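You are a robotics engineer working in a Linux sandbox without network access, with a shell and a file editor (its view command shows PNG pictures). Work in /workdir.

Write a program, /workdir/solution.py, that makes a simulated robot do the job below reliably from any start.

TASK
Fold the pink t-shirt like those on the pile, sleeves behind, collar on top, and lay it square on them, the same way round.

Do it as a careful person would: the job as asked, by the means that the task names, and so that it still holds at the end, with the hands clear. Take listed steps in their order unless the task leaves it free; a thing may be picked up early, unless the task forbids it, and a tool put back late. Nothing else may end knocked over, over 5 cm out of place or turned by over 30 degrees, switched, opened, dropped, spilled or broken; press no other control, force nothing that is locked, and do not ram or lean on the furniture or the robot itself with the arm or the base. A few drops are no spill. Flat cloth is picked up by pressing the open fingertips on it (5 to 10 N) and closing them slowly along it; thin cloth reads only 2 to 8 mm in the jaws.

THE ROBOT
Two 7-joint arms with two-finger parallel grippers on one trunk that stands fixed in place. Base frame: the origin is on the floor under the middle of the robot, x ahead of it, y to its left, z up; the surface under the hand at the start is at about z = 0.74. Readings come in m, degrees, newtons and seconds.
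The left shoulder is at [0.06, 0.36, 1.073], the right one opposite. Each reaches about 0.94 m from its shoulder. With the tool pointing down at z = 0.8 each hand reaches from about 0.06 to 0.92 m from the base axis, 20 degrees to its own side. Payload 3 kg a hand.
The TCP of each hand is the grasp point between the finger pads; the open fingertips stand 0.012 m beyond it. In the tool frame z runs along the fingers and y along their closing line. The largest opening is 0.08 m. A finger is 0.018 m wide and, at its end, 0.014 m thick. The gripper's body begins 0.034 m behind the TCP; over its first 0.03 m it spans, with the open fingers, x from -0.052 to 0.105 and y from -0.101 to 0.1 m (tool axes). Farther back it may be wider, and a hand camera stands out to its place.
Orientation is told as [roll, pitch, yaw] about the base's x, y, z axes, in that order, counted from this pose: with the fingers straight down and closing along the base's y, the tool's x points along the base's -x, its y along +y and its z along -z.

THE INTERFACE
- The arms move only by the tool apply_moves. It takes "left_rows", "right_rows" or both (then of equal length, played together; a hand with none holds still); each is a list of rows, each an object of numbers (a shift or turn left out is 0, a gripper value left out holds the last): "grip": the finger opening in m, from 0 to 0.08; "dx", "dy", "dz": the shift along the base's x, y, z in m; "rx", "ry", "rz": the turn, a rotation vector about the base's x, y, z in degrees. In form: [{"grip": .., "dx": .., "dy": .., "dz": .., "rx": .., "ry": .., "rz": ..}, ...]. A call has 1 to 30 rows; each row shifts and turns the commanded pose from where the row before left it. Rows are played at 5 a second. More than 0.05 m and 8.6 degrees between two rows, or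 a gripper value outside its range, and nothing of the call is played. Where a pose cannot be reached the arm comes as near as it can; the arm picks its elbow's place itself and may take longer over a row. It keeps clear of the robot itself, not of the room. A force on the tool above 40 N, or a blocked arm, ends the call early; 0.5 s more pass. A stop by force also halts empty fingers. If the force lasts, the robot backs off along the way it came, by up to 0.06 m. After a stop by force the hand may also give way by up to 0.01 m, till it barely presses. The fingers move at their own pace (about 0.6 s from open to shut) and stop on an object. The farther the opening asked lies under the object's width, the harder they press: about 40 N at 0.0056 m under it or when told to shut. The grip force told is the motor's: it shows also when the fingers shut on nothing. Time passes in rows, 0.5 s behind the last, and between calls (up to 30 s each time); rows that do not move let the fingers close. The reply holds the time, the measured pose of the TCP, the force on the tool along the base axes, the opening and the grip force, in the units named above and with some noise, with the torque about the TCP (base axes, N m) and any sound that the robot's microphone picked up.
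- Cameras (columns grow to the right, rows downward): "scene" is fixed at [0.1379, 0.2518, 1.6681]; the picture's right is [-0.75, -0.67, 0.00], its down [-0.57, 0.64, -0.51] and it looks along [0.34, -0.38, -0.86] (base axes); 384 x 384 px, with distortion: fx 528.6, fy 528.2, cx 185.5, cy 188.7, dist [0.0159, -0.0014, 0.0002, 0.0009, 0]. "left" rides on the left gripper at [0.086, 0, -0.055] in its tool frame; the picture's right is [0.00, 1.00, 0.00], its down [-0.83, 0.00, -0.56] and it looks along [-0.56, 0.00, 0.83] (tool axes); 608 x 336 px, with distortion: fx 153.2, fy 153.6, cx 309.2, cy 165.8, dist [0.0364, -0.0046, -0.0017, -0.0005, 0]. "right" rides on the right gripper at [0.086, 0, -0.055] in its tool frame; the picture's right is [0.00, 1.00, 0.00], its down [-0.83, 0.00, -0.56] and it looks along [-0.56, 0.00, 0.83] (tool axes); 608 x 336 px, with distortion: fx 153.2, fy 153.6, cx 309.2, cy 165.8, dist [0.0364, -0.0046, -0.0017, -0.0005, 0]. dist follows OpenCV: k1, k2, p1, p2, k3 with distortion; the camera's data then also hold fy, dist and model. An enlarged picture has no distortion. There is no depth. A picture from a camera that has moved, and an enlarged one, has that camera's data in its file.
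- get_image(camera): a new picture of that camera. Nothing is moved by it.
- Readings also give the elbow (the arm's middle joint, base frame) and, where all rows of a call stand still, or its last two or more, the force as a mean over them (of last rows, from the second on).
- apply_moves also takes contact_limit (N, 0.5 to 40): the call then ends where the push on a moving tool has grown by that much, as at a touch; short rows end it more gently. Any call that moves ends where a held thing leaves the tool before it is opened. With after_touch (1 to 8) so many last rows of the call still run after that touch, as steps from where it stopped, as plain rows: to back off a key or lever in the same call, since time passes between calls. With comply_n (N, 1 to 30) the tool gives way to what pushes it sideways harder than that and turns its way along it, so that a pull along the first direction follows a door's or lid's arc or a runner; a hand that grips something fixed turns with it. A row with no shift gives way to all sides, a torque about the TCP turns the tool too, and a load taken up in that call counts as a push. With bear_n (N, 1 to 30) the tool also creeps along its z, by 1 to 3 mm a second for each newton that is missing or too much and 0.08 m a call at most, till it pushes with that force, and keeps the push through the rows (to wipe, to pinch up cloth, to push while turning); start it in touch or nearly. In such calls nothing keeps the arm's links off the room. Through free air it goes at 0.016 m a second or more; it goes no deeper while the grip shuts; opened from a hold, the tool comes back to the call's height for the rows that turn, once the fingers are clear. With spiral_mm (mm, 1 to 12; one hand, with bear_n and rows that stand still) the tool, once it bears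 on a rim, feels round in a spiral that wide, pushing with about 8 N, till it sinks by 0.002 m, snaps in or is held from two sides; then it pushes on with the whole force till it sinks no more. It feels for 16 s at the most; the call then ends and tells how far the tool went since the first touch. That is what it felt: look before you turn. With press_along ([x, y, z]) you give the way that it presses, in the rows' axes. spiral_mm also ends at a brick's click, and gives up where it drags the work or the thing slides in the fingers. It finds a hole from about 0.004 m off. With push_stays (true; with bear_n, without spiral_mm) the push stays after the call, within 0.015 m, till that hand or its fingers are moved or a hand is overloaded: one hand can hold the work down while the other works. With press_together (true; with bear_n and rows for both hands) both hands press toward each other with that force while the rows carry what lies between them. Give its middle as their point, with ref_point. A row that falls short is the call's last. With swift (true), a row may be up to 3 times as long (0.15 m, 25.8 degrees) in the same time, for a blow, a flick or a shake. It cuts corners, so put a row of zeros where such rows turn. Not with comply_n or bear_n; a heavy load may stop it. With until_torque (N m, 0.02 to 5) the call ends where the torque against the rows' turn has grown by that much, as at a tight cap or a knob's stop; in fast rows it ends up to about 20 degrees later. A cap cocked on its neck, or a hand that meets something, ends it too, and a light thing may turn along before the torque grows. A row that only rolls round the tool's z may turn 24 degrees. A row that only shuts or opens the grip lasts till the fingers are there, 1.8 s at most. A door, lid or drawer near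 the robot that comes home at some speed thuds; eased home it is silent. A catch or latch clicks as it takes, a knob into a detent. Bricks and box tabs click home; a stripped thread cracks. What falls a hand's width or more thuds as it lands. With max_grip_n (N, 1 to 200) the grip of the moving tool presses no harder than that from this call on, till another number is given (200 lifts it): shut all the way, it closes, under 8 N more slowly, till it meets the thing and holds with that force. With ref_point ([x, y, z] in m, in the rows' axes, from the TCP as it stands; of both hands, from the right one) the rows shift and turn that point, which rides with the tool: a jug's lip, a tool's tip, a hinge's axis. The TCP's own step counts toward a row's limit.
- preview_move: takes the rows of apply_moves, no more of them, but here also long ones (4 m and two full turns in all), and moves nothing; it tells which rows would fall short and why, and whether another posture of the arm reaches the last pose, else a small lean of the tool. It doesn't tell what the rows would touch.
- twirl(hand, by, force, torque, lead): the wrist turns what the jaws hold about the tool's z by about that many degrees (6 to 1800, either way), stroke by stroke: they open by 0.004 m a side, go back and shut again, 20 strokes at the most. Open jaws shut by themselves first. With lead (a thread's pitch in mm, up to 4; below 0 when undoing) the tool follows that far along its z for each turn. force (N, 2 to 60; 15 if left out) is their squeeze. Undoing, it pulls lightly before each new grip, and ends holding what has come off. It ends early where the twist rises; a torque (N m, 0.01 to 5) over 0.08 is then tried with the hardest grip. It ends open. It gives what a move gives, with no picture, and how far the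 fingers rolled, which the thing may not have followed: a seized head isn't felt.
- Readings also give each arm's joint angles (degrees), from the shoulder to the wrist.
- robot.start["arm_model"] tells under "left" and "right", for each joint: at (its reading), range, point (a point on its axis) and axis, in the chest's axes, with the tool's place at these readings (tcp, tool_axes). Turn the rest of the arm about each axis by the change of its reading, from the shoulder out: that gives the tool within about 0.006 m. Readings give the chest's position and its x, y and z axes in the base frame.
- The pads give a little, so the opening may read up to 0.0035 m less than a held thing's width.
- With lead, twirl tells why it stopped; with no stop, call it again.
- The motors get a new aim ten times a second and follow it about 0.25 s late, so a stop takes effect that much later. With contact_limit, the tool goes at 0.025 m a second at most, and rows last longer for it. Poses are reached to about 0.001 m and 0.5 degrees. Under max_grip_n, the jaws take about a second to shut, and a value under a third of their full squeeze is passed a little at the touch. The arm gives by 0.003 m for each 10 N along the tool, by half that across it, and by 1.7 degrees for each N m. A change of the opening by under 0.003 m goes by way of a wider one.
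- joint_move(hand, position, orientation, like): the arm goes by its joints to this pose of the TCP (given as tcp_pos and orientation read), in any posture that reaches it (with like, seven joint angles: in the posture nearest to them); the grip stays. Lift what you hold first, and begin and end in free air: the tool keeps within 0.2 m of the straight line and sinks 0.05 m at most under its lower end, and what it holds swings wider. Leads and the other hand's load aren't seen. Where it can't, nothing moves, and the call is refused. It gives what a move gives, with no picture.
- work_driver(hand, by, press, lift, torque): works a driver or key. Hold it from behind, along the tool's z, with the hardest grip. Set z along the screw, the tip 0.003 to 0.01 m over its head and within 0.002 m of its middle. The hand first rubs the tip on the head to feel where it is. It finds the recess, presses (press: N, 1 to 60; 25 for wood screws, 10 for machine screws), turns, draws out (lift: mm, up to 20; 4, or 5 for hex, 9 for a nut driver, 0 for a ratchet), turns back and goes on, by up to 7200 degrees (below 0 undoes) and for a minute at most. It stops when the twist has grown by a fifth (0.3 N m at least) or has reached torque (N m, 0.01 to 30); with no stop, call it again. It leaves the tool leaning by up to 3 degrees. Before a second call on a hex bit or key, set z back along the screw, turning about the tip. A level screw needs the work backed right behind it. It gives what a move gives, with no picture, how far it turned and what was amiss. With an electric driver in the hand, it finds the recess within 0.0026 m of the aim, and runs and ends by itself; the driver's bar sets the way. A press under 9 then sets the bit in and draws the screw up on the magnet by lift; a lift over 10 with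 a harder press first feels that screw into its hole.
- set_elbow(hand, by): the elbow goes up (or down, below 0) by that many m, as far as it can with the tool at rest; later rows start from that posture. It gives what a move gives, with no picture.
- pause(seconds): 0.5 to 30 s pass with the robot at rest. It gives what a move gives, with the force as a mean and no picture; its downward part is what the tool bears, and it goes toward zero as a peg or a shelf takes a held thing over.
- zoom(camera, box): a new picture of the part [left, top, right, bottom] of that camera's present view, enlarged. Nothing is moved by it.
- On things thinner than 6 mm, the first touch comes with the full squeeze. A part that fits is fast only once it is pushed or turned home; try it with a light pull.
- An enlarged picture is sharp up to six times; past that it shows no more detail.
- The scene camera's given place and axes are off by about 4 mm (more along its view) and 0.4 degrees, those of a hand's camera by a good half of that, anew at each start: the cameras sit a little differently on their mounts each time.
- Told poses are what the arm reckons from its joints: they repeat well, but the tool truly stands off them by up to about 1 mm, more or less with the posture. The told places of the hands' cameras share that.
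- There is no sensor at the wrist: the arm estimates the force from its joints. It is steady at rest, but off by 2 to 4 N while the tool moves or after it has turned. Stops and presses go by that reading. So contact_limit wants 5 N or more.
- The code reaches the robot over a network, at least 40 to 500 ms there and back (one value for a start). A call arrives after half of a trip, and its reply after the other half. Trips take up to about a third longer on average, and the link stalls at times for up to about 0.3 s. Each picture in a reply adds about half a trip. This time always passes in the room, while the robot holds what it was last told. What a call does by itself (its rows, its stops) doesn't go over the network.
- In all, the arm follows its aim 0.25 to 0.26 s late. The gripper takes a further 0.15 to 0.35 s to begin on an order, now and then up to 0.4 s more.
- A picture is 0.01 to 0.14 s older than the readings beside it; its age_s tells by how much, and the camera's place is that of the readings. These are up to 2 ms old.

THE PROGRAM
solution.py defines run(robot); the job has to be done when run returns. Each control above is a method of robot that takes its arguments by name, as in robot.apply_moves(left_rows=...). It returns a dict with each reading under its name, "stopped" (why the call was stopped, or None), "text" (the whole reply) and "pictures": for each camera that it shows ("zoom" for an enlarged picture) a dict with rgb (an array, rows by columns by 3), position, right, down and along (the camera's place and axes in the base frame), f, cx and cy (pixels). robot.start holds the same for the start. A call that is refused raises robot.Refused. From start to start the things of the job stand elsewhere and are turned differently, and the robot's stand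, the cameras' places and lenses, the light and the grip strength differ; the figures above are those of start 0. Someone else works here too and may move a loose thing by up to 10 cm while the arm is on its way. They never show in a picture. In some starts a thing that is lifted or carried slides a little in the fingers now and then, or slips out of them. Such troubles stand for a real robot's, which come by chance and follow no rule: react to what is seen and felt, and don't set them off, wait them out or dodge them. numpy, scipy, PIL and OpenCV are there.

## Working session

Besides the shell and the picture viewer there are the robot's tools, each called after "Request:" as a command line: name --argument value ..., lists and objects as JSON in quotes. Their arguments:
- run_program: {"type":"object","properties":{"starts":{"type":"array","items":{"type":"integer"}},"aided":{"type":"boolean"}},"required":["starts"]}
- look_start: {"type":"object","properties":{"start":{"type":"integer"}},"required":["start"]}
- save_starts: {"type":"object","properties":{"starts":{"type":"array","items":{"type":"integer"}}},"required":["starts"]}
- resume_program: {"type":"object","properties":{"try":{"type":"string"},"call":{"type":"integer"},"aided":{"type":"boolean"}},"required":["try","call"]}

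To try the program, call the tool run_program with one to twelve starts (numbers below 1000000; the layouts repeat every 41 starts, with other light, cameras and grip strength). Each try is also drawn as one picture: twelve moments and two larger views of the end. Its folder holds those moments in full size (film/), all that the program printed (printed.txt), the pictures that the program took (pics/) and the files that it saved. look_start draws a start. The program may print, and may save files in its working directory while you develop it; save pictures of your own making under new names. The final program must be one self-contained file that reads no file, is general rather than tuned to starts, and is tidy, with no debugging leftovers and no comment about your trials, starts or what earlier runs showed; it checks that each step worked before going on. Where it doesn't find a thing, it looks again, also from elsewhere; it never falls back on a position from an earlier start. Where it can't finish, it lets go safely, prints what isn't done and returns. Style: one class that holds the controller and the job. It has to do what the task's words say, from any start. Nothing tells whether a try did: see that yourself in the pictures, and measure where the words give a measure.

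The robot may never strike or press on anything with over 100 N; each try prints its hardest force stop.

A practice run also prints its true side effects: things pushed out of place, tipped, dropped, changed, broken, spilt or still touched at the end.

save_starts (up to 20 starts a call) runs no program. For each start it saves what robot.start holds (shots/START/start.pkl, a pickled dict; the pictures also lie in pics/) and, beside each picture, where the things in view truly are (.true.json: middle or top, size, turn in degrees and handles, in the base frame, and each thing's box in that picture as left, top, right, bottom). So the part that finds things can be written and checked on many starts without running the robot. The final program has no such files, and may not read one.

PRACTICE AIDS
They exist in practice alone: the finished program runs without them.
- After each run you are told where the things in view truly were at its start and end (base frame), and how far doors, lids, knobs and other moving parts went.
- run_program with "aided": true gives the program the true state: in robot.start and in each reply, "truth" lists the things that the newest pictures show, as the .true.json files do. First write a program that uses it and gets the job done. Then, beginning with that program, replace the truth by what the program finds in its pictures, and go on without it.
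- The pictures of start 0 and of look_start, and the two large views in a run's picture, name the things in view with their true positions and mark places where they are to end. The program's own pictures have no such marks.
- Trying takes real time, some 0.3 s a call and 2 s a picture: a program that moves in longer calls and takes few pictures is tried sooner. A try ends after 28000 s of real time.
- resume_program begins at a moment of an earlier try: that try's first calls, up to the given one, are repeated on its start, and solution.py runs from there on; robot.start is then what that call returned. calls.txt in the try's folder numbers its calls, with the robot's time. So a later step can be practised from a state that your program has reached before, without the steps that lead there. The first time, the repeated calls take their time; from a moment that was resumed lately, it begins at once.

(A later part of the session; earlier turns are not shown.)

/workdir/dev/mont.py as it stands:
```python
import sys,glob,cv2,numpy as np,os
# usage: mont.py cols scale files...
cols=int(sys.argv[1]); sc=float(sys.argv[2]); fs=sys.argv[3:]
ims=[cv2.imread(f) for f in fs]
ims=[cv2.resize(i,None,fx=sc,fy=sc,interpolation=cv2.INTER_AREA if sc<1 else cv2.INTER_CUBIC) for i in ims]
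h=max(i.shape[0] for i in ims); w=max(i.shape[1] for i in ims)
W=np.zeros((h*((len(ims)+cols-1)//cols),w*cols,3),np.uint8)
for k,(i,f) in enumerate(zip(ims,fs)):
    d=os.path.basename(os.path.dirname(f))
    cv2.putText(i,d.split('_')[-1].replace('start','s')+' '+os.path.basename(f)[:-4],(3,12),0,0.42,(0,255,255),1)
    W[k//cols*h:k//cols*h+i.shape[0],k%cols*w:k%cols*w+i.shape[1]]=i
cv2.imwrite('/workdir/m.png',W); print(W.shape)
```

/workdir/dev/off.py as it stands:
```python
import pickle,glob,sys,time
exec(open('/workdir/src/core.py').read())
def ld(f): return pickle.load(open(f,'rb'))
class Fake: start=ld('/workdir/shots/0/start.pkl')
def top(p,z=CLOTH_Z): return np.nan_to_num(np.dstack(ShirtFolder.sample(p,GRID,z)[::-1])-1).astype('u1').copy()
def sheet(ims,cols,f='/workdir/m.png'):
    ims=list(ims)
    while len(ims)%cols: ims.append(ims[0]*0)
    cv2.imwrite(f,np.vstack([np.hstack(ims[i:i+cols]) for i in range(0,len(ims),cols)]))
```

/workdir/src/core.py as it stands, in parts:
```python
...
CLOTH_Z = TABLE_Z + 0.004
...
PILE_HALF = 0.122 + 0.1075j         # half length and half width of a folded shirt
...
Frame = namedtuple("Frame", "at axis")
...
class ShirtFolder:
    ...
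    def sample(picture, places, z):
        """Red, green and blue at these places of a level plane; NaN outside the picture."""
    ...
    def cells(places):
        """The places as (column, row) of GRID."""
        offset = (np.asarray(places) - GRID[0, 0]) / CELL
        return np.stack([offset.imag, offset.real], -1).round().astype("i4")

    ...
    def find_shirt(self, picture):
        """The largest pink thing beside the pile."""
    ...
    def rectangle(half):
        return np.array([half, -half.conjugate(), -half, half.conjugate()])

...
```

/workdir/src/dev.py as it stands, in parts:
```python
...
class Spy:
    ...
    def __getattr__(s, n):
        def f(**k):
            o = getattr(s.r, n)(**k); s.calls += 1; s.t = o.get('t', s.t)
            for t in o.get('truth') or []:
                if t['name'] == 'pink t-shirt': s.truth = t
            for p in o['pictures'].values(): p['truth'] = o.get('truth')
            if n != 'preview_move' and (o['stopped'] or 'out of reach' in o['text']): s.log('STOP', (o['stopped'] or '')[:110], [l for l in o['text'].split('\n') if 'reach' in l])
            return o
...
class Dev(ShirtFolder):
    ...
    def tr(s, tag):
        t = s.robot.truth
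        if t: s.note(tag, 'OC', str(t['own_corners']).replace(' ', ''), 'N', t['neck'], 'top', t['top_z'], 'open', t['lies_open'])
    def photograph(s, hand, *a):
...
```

```bash
cd /workdir; for s in 0 1 2 3 4 5 6 7 8 9 10 11; do echo "== $s"; grep -v " OC \|taut l\|changed by as much\|pinch l" runs/016_start$s/log.txt | sed 's/np.True_/T/g; s/np.False_/F/g; s/table.*//' | cut -c1-190; done
```

```text
== 0
[3 t=2 w=56] survey v01 area 0.033 
[3 t=2 w=56] var 0
[3 t=2 w=56] free [T, F, F, F] []
[15 t=33 w=295] taut 0.397 0.554
[16 t=34 w=308] lay (0.72+0.15j) 82.5 -1 0.014 0.095
[21 t=45 w=399] survey v04 area 0.1 
[21 t=45 w=399] free [T, T, T, F] [((1, 2), 0.086), ((0, 1), 0.015), ((1, 2), 0.086)]
[27 t=63 w=534] taut 0.32 0.379
[28 t=64 w=540] lay (0.5-0.025j) 0.0 -1 0.024 0.088
[31 t=74 w=625] face up
[32 t=78 w=660] lay (0.46+0.35j) 15.0 1 0.021 0.067
[39 t=96 w=776] survey v08 area 0.144 
[39 t=96 w=776] free [F, F, F, T] []
[51 t=127 w=933] taut 0.414 0.557
[52 t=128 w=936] lay (0.72+0.15j) 82.5 -1 0.014 0.095
[57 t=139 w=984] survey v11 area 0.097 
== 1
[3 t=2 w=4] survey v01 area 0.033 
[3 t=2 w=4] var 0
[3 t=2 w=4] free [T, F, F, F] []
[15 t=40 w=338] taut 0.41 0.568
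[16 t=41 w=348] lay (0.72+0.15j) 82.5 -1 0.017 0.099
[21 t=57 w=481] survey v04 area 0.096 
[21 t=57 w=481] free [T, T, T, F] [((1, 2), 0.128), ((0, 1), 0.05), ((1, 2), 0.128)]
[27 t=79 w=637] taut 0.305 0.38
[28 t=81 w=650] lay (0.58-0.05j) 15.0 -1 0.022 0.051
[30 t=90 w=727] face up
[31 t=94 w=758] lay (0.36+0.075j) 90.0 1 0.008 0.1
[38 t=114 w=872] survey v08 area 0.132 
== 2
[3 t=2 w=3] survey v01 area 0.033 
[3 t=2 w=3] var 2
[3 t=2 w=3] free [T, F, F, F] []
[16 t=37 w=347] taut 0.399 0.569
[18 t=40 w=377] lay (0.36+0.125j) 82.5 1 0.002 0.097
[19 t=42 w=397] STOP stopped in row 1 (left hand): the arm was blocked (forearm on something outside); the commanded pose is now th []
[19 t=42 w=397] SETBACK stopped in row 1 (left hand): the arm was blocked (forearm on something outside); the commanded pose is now the measured one
[19 t=42 w=397]   l:[0.4927,0.3701,1.1794] [0,0,-88] q[31,-27] F[0,-3,0] o=0.0032 r:[0.5072,-0.169,1.1798] [0,0,91] q[9,13] F[-1,0,1] o=0.0032
[24 t=47 w=433] survey v04 area 0.067 
[24 t=47 w=433] free [T, F, F, F] []
[37 t=81 w=701] taut 0.405 0.562
[39 t=84 w=724] lay (0.76+0.025j) 90.0 -1 0.008 0.132
[44 t=94 w=786] survey v07 area 0.118 
[44 t=94 w=786] free [T, F, T, T] [((0, 3), 0.043), ((2, 3), 0.016), ((0, 3), 0.043)]
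[50 t=113 w=879] taut 0.345 0.38
[52 t=116 w=894] lay (0.54+0.325j) 7.5 1 0.028 0.031
[59 t=134 w=974] survey v10 area 0.121 
== 3
[3 t=2 w=56] survey v01 area 0.034 
[3 t=2 w=56] var 2
[3 t=2 w=56] free [T, F, F, F] []
[16 t=40 w=350] taut 0.414 0.576
[18 t=44 w=379] lay (0.36+0.15j) 82.5 1 0.007 0.094
[19 t=47 w=408] STOP stopped in row 1 (left hand): the arm was blocked (forearm on something outside); the commanded pose is now th []
[19 t=47 w=408] SETBACK stopped in row 1 (left hand): the arm was blocked (forearm on something outside); the commanded pose is now the measured one
[19 t=47 w=408]   l:[0.5204,0.3726,1.1793] [0,0,-94] q[56,-47] F[-1,-2,0] o=0.0025 r:[0.4805,-0.1721,1.1797] [0,0,86] q[12,11] F[0,0,0] o=0.0031
[24 t=53 w=450] survey v04 area 0.058 
[24 t=53 w=450] free [T, F, F, F] []
[37 t=90 w=707] taut 0.432 0.575
[39 t=94 w=731] lay (0.36+0.15j) 82.5 1 0.007 0.094
[44 t=108 w=808] survey v07 area 0.102 
== 4
[3 t=2 w=3] survey v01 area 0.035 
[3 t=2 w=3] var 2
[3 t=2 w=3] free [F, F, F, F] []
[16 t=37 w=328] taut 0.412 0.556
[18 t=40 w=364] lay (0.82+0.15j) 90.0 -1 0.002 0.022
[20 t=52 w=494] STOP  ['left hand out of reach, approached as far as the arm can: row 3 (row 3: the arm is stretched; short by 0.003 m and 0.0 degrees)']
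[20 t=52 w=494] SETBACK a pose was out of reach
[20 t=52 w=494]   l:[0.8456,0.4133,0.7726] [-4,1,-90] q[-4,2] F[1,-1,-2] o=0.0157 r:[0.8473,-0.1133,0.7724] [-5,-10,91] q[12,11] F[1,1,-2] o=0.0165
[25 t=58 w=522] survey v04 area 0.107 
[25 t=58 w=522] free [T, T, T, F] [((1, 2), 0.061), ((0, 1), -0.001), ((1, 2), 0.061)]
[31 t=72 w=607] taut 0.331 0.379
[33 t=78 w=657] lay (0.86+0.1j) 75.0 -1 0.016 0.065
[40 t=92 w=758] survey v07 area 0.141 
[40 t=92 w=758] free [T, F, F, T] [((0, 3), 0.01), ((0, 3), 0.01)]
[46 t=105 w=827] taut 0.335 0.379
[48 t=109 w=848] lay (0.86+0.1j) 75.0 -1 0.016 0.064
[55 t=124 w=920] survey v10 area 0.127 
== 5
[3 t=2 w=5] survey v01 area 0.034 
[3 t=2 w=5] var 1
[3 t=2 w=5] free [T, F, F, F] []
[16 t=44 w=365] taut 0.406 0.559
[18 t=47 w=397] lay (0.8+0.125j) 82.5 -1 0.025 0.075
[23 t=63 w=528] survey v04 area 0.108 
[23 t=63 w=528] free [T, T, T, F] [((1, 2), 0.111), ((0, 1), 0.014), ((1, 2), 0.111)]
[29 t=84 w=671] taut 0.307 0.38
[31 t=88 w=702] lay (0.8+0.1j) 82.5 -1 0.028 0.084
[38 t=110 w=826] survey v07 area 0.136 
== 6
[3 t=2 w=3] survey v01 area 0.034 
[3 t=2 w=3] var 0
[3 t=2 w=3] free [T, F, F, F] []
[15 t=34 w=232] taut 0.418 0.558
[16 t=35 w=239] lay (0.48+0.15j) 90.0 1 0.036 0.044
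[18 t=42 w=308] STOP  ['left hand out of reach, approached as far as the arm can: row 3 (row 3: joint 6 at its end (1 is at the shoulder); short by 0.013 m and 0.0 degrees)']
[18 t=42 w=308] SETBACK a pose was out of reach
[18 t=42 w=308]   l:[0.4655,0.414,0.7699] [24,0,-90] q[-22,12] F[1,-1,0] o=0.0161 r:[0.452,-0.1133,0.7716] [-25,0,90] q[80,-46] F[-1,0,-1] o=0.016
[20 t=46 w=315] STOP  ["left hand out of reach, approached as far as the arm can: row 3 (row 3: the arm can't take that pose from this posture; short by 0.016 m and 0.0 degrees)"]
== 7
[3 t=3 w=4] survey v01 area 0.033 
[3 t=3 w=4] var 0
[3 t=3 w=4] free [F, F, F, F] []
[15 t=40 w=293] taut 0.376 0.562
[16 t=42 w=302] lay (0.72+0.175j) 82.5 -1 0.02 0.097
[21 t=53 w=390] survey v04 area 0.107 
[21 t=53 w=390] free [T, T, T, F] [((1, 2), 0.101), ((0, 1), 0.045), ((1, 2), 0.101)]
[27 t=72 w=512] taut 0.335 0.379
[28 t=73 w=520] lay (0.74+0.175j) 75.0 -1 0.009 0.119
[30 t=79 w=576] face up
[31 t=84 w=608] lay (0.34+0.3j) 82.5 1 0.011 0.067
[38 t=102 w=728] survey v08 area 0.139 
== 8
[3 t=2 w=3] survey v01 area 0.035 
[3 t=2 w=3] var 0
[3 t=2 w=3] free [T, F, F, F] []
[15 t=31 w=296] taut 0.393 0.539
[16 t=31 w=302] lay (0.46+0.05j) 90.0 1 0.069 0.026
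[21 t=46 w=399] survey v04 area 0.099 
[21 t=46 w=399] free [T, F, T, T] [((0, 3), 0.072), ((2, 3), 0.032), ((0, 3), 0.072)]
[27 t=61 w=519] taut 0.349 0.38
[28 t=61 w=524] lay (0.84+0.025j) 75.0 -1 0.02 0.041
[35 t=77 w=642] survey v07 area 0.134 
[35 t=77 w=642] free [F, T, T, F] [((1, 2), 0.092), ((1, 2), 0.092)]
[41 t=92 w=730] taut 0.352 0.379
[42 t=94 w=739] lay (0.84+0.025j) 75.0 -1 0.02 0.041
[49 t=109 w=830] survey v10 area 0.125 
== 9
[3 t=3 w=56] survey v01 area 0.033 
[3 t=3 w=56] var 1
[3 t=3 w=56] free [T, F, F, F] []
[16 t=40 w=372] taut 0.368 0.547
[18 t=44 w=423] lay (0.76+0.25j) 90.0 -1 0.019 0.058
[23 t=56 w=519] survey v04 area 0.111 
[23 t=56 w=519] free [T, T, T, F] [((1, 2), 0.038), ((0, 1), 0.011), ((1, 2), 0.038)]
[29 t=72 w=629] taut 0.357 0.38
[31 t=75 w=652] lay (0.82+0.175j) 75.0 -1 0.022 0.076
[33 t=81 w=704] face up
[34 t=85 w=734] lay (0.34+0.325j) 82.5 1 0.023 0.034
[41 t=107 w=859] survey v08 area 0.133 
== 10
[3 t=2 w=4] survey v01 area 0.035 
[3 t=2 w=4] var 1
[3 t=2 w=4] free [T, F, F, F] []
[16 t=36 w=306] taut 0.416 0.569
[18 t=39 w=340] lay (0.76+0.05j) 82.5 -1 0.029 0.085
[23 t=54 w=465] survey v04 area 0.105 
[23 t=54 w=465] free [T, T, T, F] [((1, 2), 0.105), ((0, 1), 0.001), ((1, 2), 0.105)]
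[29 t=72 w=602] taut 0.325 0.379
[31 t=75 w=629] lay (0.36+0.1j) 82.5 1 0.024 0.104
[34 t=87 w=732] STOP  ['left hand out of reach, approached as far as the arm can: row 8 (row 8: joint 5, 6 at its end (1 is at the shoulder); short by 0.017 m and 4.0 degrees)']
[34 t=87 w=732] SETBACK a pose was out of reach
[34 t=87 w=732]   l:[0.4806,0.2595,0.8495] [5,0,-98] q[31,-21] F[1,0,0] o=0.0038 r:[0.394,-0.0799,0.7974] [0,0,83] q[10,25] F[-1,0,1] o=0.0041
[36 t=89 w=749] STOP  ['left hand out of reach, approached as far as the arm can: row 1 (row 1: joint 5, 6 at its end (1 is at the shoulder); short by 0.01 m and 1.0 degrees)']
== 11
[3 t=2 w=55] survey v01 area 0.032 
[3 t=2 w=55] var 2
[3 t=2 w=55] free [T, F, F, F] []
[16 t=35 w=327] taut 0.395 0.521
[18 t=39 w=365] lay (0.72+0.15j) 82.5 -1 0.006 0.085
[23 t=55 w=487] survey v04 area 0.1 
[23 t=55 w=487] free [T, T, T, F] [((1, 2), 0.038), ((0, 1), 0.002), ((1, 2), 0.038)]
[29 t=73 w=610] taut 0.338 0.38
[31 t=76 w=641] lay (0.54-0.025j) 7.5 -1 0.02 0.081
[34 t=88 w=737] face up
[35 t=93 w=777] lay (0.46+0.325j) 15.0 1 0.021 0.067
[36 t=99 w=825] STOP stopped in row 25 (left hand): the arm was blocked (forearm on something outside); the commanded pose is now t []
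[36 t=99 w=825] SETBACK stopped in row 25 (left hand): the arm was blocked (forearm on something outside); the commanded pose is now the measured one
[36 t=99 w=825]   l:[0.6622,0.2302,0.9583] [16,3,-165] q[-55,70] F[-1,-1,-1] o=0.0037 r:[0.3241,0.1494,0.8733] [-14,0,16] q[20,49] F[1,0,1] o=0.0041
[39 t=102 w=839] STOP stopped in row 2 (left hand): the arm was blocked; the commanded pose is now the measured one []
```

```bash
cd /workdir; cat > dev/sv.py <<'E'
# ortho sheet of survey pictures: sv.py cols files...
exec(open('/workdir/dev/off.py').read())
import re
ims=[]
for f in sorted(sys.argv[2:],key=lambda f:[int(x) for x in re.findall(r'\d+',f)]):
    p=ld(f); t=[t for t in p['truth'] or [] if t['name']=='pink t-shirt']; im=top(p)
    if t:
        t=t[0]; c=complex(*t['centre'][:2])
        for k,q in enumerate(t['own_corners']+[t['neck']]): cv2.circle(im,ShirtFolder.cells(complex(*q[:2])),3,[(0,255,0),(0,255,0),(0,255,255),(0,255,255),(255,255,255)][k],1)
    else:
        s=ShirtFolder(Fake); s.table=p['table']; s.pile=Frame(*p['pile']); si=s.find_shirt(p); c=si.points.mean() if si else .55+.1j
    im=cv2.getRectSubPix(im,(310,310),tuple(map(float,ShirtFolder.cells(c))))[::-1,::-1].copy()
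    cv2.putText(im,f.split('/')[-2].replace('start','')+' '+f.split('/')[-1][:7]+f" c{p.get('call')}",(3,12),0,.42,(0,255,255)); ims.append(im)
sheet(ims,int(sys.argv[1]))
E
python3 dev/sv.py 6 $(ls runs/016*/v*survey_l.pkl | grep -v v01)
```

```text
(no output)
```

View /workdir/m.png

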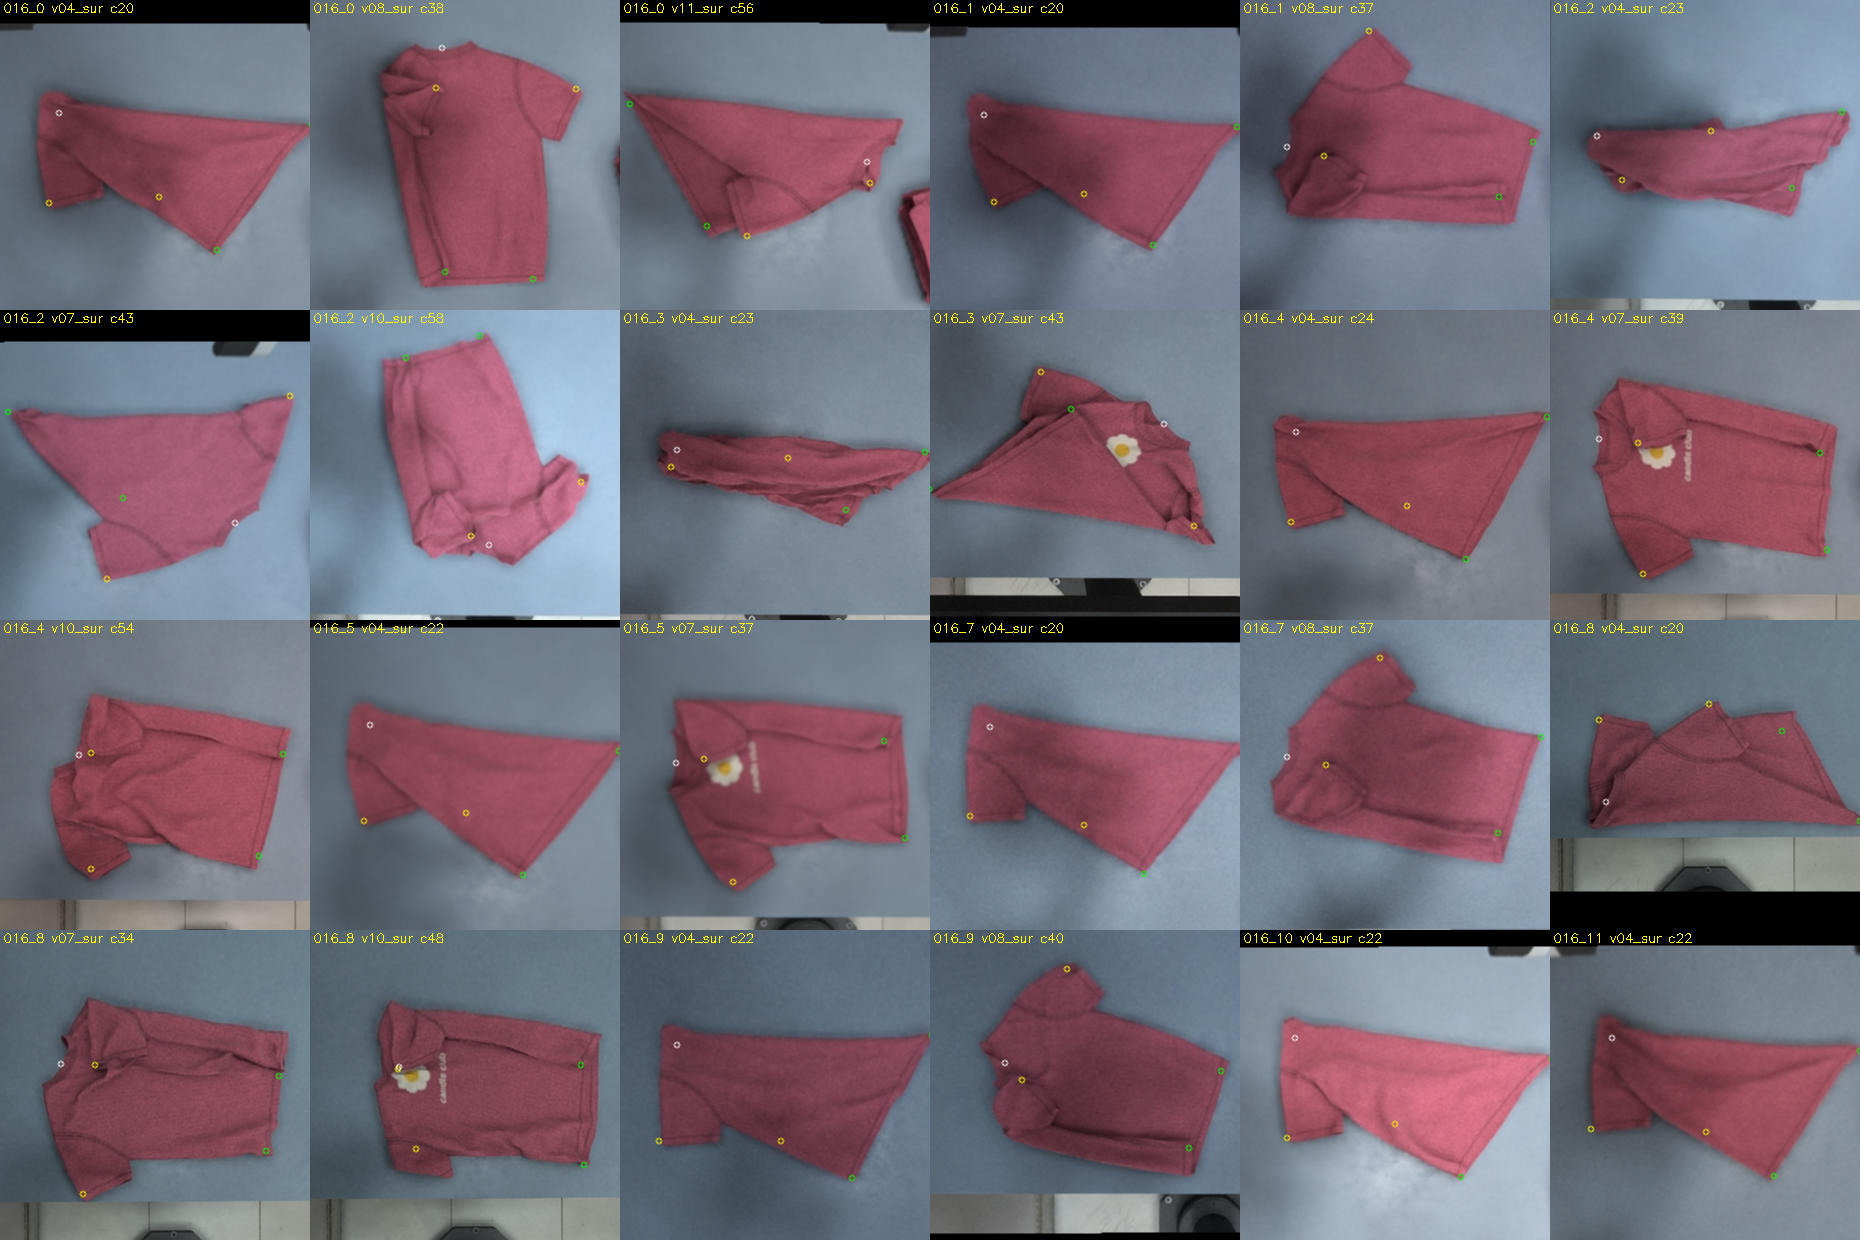

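```bash
cd /workdir; ls runs/016_start11/film; head -c 900 runs/016_start11/calls.txt; for s in 2 3 11 6 10; do grep -m1 -o "table.*" runs/016_start$s/log.txt; python3 -c "
import json;print(json.load(open('shots/$s/pics/000_scene.json'))['position'])"; done; python3 -c "
import pickle;s=pickle.load(open('shots/0/start.pkl','rb'));print(s['arm_model']['left'])"; grep -h "pinch l\|taut l" runs/016_start{2,3,11,6,10}/log.txt | cut -c1-200
```

```text
00_0s.png
01_6s.png
02_19s.png
03_25s.png
04_31s.png
05_44s.png
06_51s.png
07_67s.png
08_73s.png
09_86s.png
10_99s.png
11_102s.png
1 1.8 s apply_moves
2 2.0 s zoom
3 2.2 s zoom
4 5.7 s apply_moves
5 7.5 s apply_moves
6 9.4 s apply_moves
7 12.8 s apply_moves
8 15.4 s apply_moves
9 19.3 s apply_moves
10 19.5 s zoom
11 23.2 s apply_moves
12 25.0 s apply_moves
13 26.9 s apply_moves
14 28.1 s apply_moves
15 31.2 s apply_moves
16 34.8 s apply_moves
17 36.5 s apply_moves
18 38.7 s apply_moves
19 43.7 s apply_moves
20 50.8 s apply_moves
21 54.7 s apply_moves
22 54.9 s zoom
23 55.1 s zoom
24 60.0 s apply_moves
25 61.7 s apply_moves
26 67.3 s apply_moves
27 68.6 s apply_moves
28 71.7 s apply_moves
29 73.3 s apply_moves
30 74.1 s apply_moves
31 76.5 s apply_moves
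32 85.8 s apply_moves
33 87.5 s apply_moves
34 87.6 s zoom
35 92.6 s apply_moves
36 98.7 s apply_moves
37 100.5 s apply_moves
38 101.4 s apply_moves
39 102.3 s apply_moves
table (0.228-0.71j) pile (0.472-0.436j) 7.0
[0.0734, -0.1094, 1.6048]
table (0.23-0.666j) pile (0.423-0.375j) 7.0
[0.3129, -0.0154, 1.7246]
table (0.232-0.66j) pile (0.491-0.269j) 15.0
[0.2387, 0.0004, 1.708]
table (0.436-0.66j) pile (0.703-0.289j) 28.0
[0.5912, 0.0028, 1.6097]
table (0.282-0.71j) pile (0.497-0.38j) -6.0
[0.1705, 0.1599, 1.6247]
{'at': [1.58, -14.89, 0.08, 146.15, 0.12, 48.63, 1.74], 'range': [[-164.0, 164.0], [-99.0, 99.0], [-164.0, 164.0], [6.0, 174.0], [-164.0, 164.0], [-33.0, 179.0], [-209.0, 119.0]], 'point': [[0.06, 0.36, 0.0], [0.06, 0.36, 0.0], [-0.0212, 0.3622, 0.3054], [0.0585, 0.3599, 0.3266], [0.4015, 0.3501, 0.1354], [0.4015, 0.3501, 0.1354], [0.4896, 0.3475, 0.0286]], 'axis': [[0.0, 0.0, -1.0], [0.0276, 0.9996, 0.0], [0.2569, -0.0071, -0.9664], [0.029, 0.9996, 0.0004], [-0.7515, 0.0215, 0.6594], [0.0276, 0.9996, -0.0012], [-0.0019, 0.0012, 1.0]], 'slides': [False, False, False, False, False, False, False], 'tcp': [0.4898, 0.3474, -0.0714], 'tool_axes': [[-1.0, -0.0027, -0.0019], [-0.0027, 1.0, -0.0013], [0.0019, -0.0012, -1.0]]}
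[6 t=13 w=131] pinch l:[0.554,-0.007,0.7577] [0,0,-41] q[27,10] F[0,1,6] o=0.0038 r:[0.5699,-0.2997,1.2701] [0,13,0] q[3,4] F[0,1,0] o=0.08
[13 t=30 w=279] pinch l:[0.5,0.3706,0.9799] [0,0,-90] q[4,-6] F[0,1,2] o=0.0034 r:[0.5097,0.0345,0.7561] [0,0,125] q[25,15] F[-1,0,3] o=0.0034
[17 t=38 w=354] taut l:[0.4923,0.3699,1.1804] [0,0,-88] q[5,-5] F[0,-2,1] o=0.0032 r:[0.5076,-0.1707,1.1799] [0,0,91] q[8,14] F[0,0,0] o=0.0032
[27 t=55 w=469] pinch l:[0.5898,-0.0652,0.7571] [0,0,-149] q[36,4] F[0,1,6] o=0.0017 r:[0.57,-0.4192,1.2706] [0,19,0] q[-7,1] F[0,4,0] o=0.0796
[34 t=74 w=637] pinch l:[0.4993,0.3705,0.9791] [0,0,-90] q[19,-20] F[1,0,-4] o=0.0015 r:[0.4769,0.0275,0.7555] [0,0,108] q[26,15] F[1,1,6] o=0.0038
[38 t=82 w=707] taut l:[0.5179,0.3662,1.1805] [0,0,-94] q[19,-17] F[1,-2,1] o=0.0015 r:[0.4835,-0.1657,1.18] [0,0,86] q[8,14] F[-1,0,1] o=0.0036
[47 t=107 w=847] pinch l:[0.7552,0.2891,0.7566] [0,0,-150] q[9,-4] F[-2,-1,7] o=0.0042 r:[0.4443,0.1095,0.7545] [0,0,30] q[39,11] F[2,-2,6] o=0.0042
[51 t=114 w=883] taut l:[0.6126,0.2339,1.2297] [0,0,-130] q[17,-4] F[0,-1,0] o=0.004 r:[0.3881,-0.0336,1.3101] [0,0,50] q[27,15] F[1,-1,-1] o=0.004
[6 t=15 w=138] pinch l:[0.5698,0.0929,0.7563] [0,0,-53] q[18,9] F[1,-1,6] o=0.0028 r:[0.5687,-0.3004,1.2701] [0,13,0] q[4,2] F[0,-1,1] o=0.08
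[13 t=32 w=279] pinch l:[0.4994,0.3708,0.9792] [0,0,-90] q[3,-4] F[1,-2,0] o=0.0025 r:[0.4742,0.0179,0.7545] [0,0,82] q[28,13] F[0,-1,2] o=0.0031
[17 t=41 w=358] taut l:[0.5193,0.3726,1.1806] [0,0,-94] q[4,-5] F[0,-1,0] o=0.0025 r:[0.4804,-0.1731,1.1799] [0,0,86] q[11,11] F[1,0,0] o=0.0031
[27 t=63 w=495] pinch l:[0.5453,-0.1684,0.756] [0,0,-150] q[55,-10] F[-1,1,5] o=0.0015 r:[0.5699,-0.3753,1.2702] [0,18,0] q[-3,2] F[1,0,5] o=0.0797
[34 t=83 w=644] pinch l:[0.4997,0.3705,0.9792] [0,0,-90] q[34,-35] F[0,2,0] o=0.0015 r:[0.5415,-0.0024,0.7555] [0,0,118] q[21,15] F[0,1,4] o=0.0047
[38 t=92 w=713] taut l:[0.4697,0.3714,1.1789] [0,0,-83] q[31,-26] F[0,-1,0] o=0.0015 r:[0.5309,-0.172,1.1804] [0,0,96] q[5,15] F[0,1,0] o=0.0047
[6 t=9 w=93] pinch l:[0.6102,0.0507,0.7561] [0,0,-43] q[20,9] F[-1,-2,5] o=0.0034 r:[0.5696,-0.2999,1.2702] [0,13,0] q[4,2] F[0,0,-2] o=0.0799
[13 t=27 w=254] pinch l:[0.4992,0.3805,0.9792] [0,0,-90] q[2,-5] F[-2,-3,-1] o=0.0034 r:[0.4652,0.0519,0.7545] [0,0,98] q[30,14] F[-2,-2,7] o=0.0041
[17 t=36 w=342] taut l:[0.5254,0.3543,1.1799] [0,0,-96] q[5,-4] F[0,-1,0] o=0.0034 r:[0.4751,-0.1341,1.18] [0,0,84] q[13,14] F[0,0,0] o=0.0041
[26 t=67 w=550] pinch l:[0.5497,0.4124,0.7549] [0,0,-106] q[6,-10] F[-1,-3,2] o=0.0041 r:[0.4547,0.0729,0.7545] [0,0,74] q[33,13] F[-1,-1,2] o=0.0041
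[30 t=74 w=618] taut l:[0.5472,0.2802,1.311] [0,0,-106] q[21,-10] F[-1,0,0] o=0.0041 r:[0.4531,-0.058,1.2302] [0,0,74] q[19,17] F[0,-2,1] o=0.0041
[6 t=9 w=34] pinch l:[0.7294,0.0893,0.7565] [0,0,-32] q[16,8] F[0,1,5] o=0.0023 r:[0.5695,-0.2998,1.2697] [0,13,0] q[11,-5] F[0,1,1] o=0.08
[12 t=27 w=180] pinch l:[0.5996,0.3697,0.9805] [1,0,-90] q[-6,5] F[-1,-1,0] o=0.0021 r:[0.5918,0.0129,0.7542] [0,0,89] q[28,8] F[0,0,4] o=0.0042
[16 t=35 w=239] taut l:[0.6056,0.3638,1.1804] [0,0,-91] q[-5,4] F[1,0,-1] o=0.0021 r:[0.5946,-0.1647,1.1813] [0,0,89] q[12,8] F[0,0,0] o=0.0042
[6 t=9 w=91] pinch l:[0.6289,-0.0126,0.7568] [0,0,-44] q[24,10] F[-1,1,4] o=0.0024 r:[0.5693,-0.3001,1.2697] [0,13,0] q[5,1] F[0,0,-1] o=0.0799
[13 t=28 w=250] pinch l:[0.5006,0.3702,0.9798] [0,0,-90] q[1,-2] F[-1,-1,-1] o=0.0024 r:[0.521,0.0146,0.7546] [0,0,111] q[25,13] F[0,1,2] o=0.0041
[17 t=37 w=312] taut l:[0.4844,0.3701,1.18] [0,0,-86] q[1,-2] F[-1,-2,0] o=0.0024 r:[0.5155,-0.1697,1.1795] [0,0,93] q[9,12] F[-1,1,-2] o=0.0041
[26 t=67 w=551] pinch l:[0.5838,0.2869,0.7548] [0,0,-102] q[13,-4] F[-2,1,6] o=0.0043 r:[0.5114,-0.0446,0.7545] [0,0,78] q[24,9] F[-2,3,8] o=0.0043
[30 t=73 w=609] taut l:[0.5379,0.2709,1.3107] [0,0,-102] q[16,-5] F[1,0,0] o=0.0043 r:[0.4626,-0.0709,1.2299] [0,0,78] q[18,16] F[0,2,0] o=0.0043
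```

View /workdir/runs/016_start11/film.png

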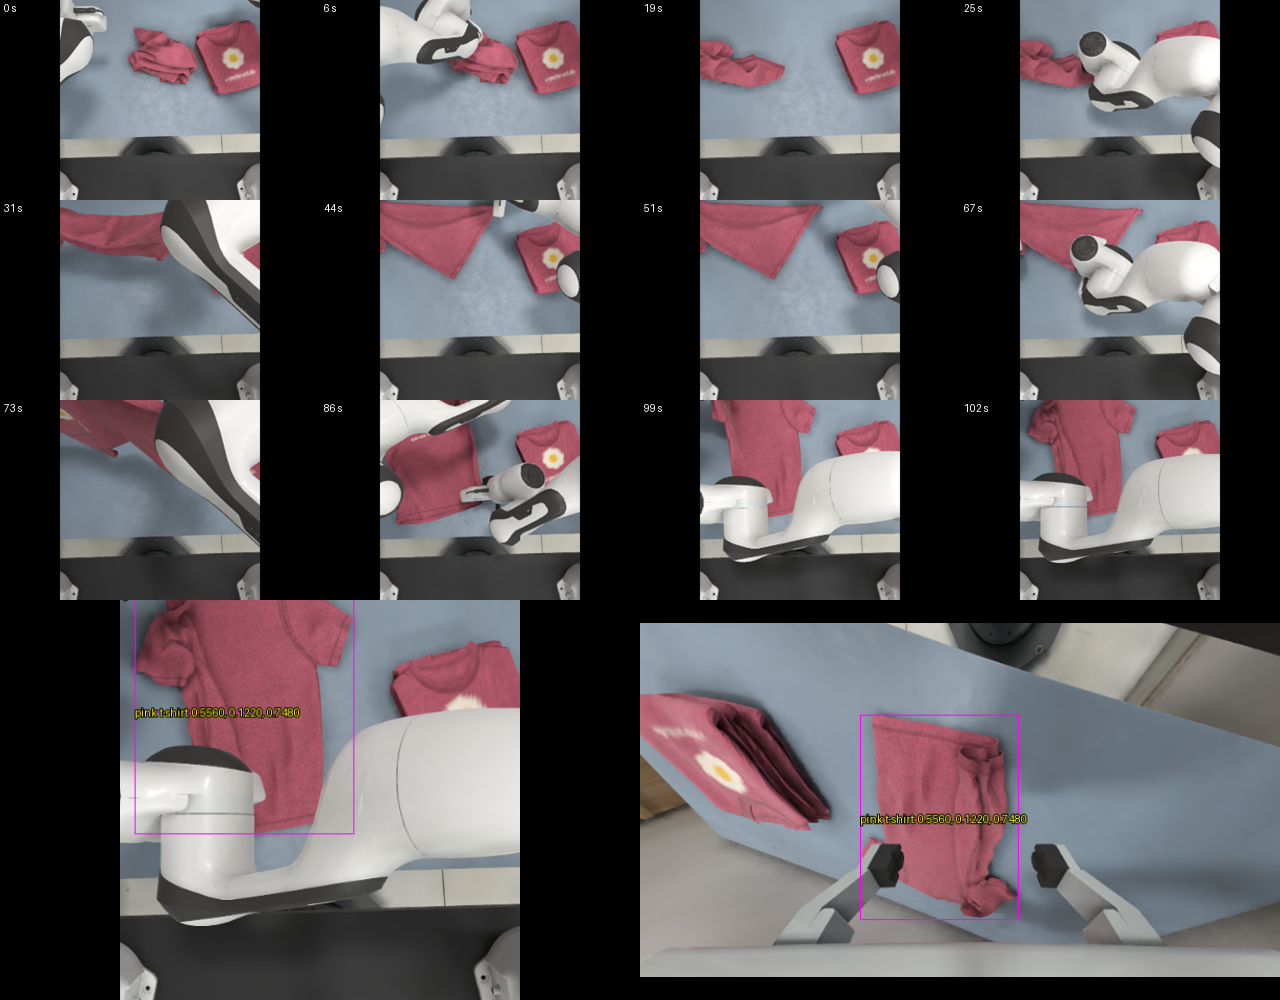

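```bash
cd /workdir; cat > dev/big.py <<'E'
# big.py cols size res files[@z]...
exec(open('/workdir/dev/off.py').read())
import re
ims=[]; size=float(sys.argv[2]); res=float(sys.argv[3])
for f in sorted(sys.argv[4:],key=lambda f:[int(x) for x in re.findall(r'\d+',f)]):
    z=CLOTH_Z
    if '@' in f: f,z=f.split('@'); z=float(z)
    p=ld(f); t=[t for t in p['truth'] or [] if t['name']=='pink t-shirt']
    if z>0.79: c=p['pile'][0]
    elif t: c=complex(*t[0]['centre'][:2])
    else:
        s=ShirtFolder(Fake); s.table=p['table']; s.pile=Frame(*p['pile']); si=s.find_shirt(p); c=si.points.mean() if si else .55+.1j
    a=np.arange(size/2,-size/2,-res); Z=c+a[:,None]+1j*a
    im=np.nan_to_num(np.dstack(ShirtFolder.sample(p,Z,z)[::-1])-1); im=np.clip(im*190/np.percentile(im[...,2],80),0,255).astype('u1').copy()
    px=lambda q:(round((size/2-(q-c).imag)/res),round((size/2-(q-c).real)/res))
    for k,q in enumerate(t[0]['own_corners']+[t[0]['neck']] if t else []): cv2.circle(im,px(complex(*q[:2])),3,[(0,255,0),(0,255,0),(0,255,255),(0,255,255),(255,255,255)][k],1)
    if z>0.79: cv2.polylines(im,[np.array([px(q) for q in c+p['pile'][1]*ShirtFolder.rectangle(PILE_HALF)])],True,(0,255,0))
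    cv2.line(im,(5,20),(5+round(.1/res),20),(0,255,255))
    cv2.putText(im,f.split('/')[-2].replace('start','')+' '+f.split('/')[-1][:-4]+f" c{p.get('call')}",(3,12),0,.42,(0,255,255)); ims.append(im)
sheet(ims,int(sys.argv[1]))
E
python3 dev/mont.py 4 0.75 runs/016*/v*lay_by*.png; cp m.png m2.png; python3 dev/big.py 3 0.6 0.001 runs/016_start{0,1,7,9}/v08*l.pkl runs/016_start{4,5}/v07*l.pkl
```

```text
(1000, 1824, 3)
```

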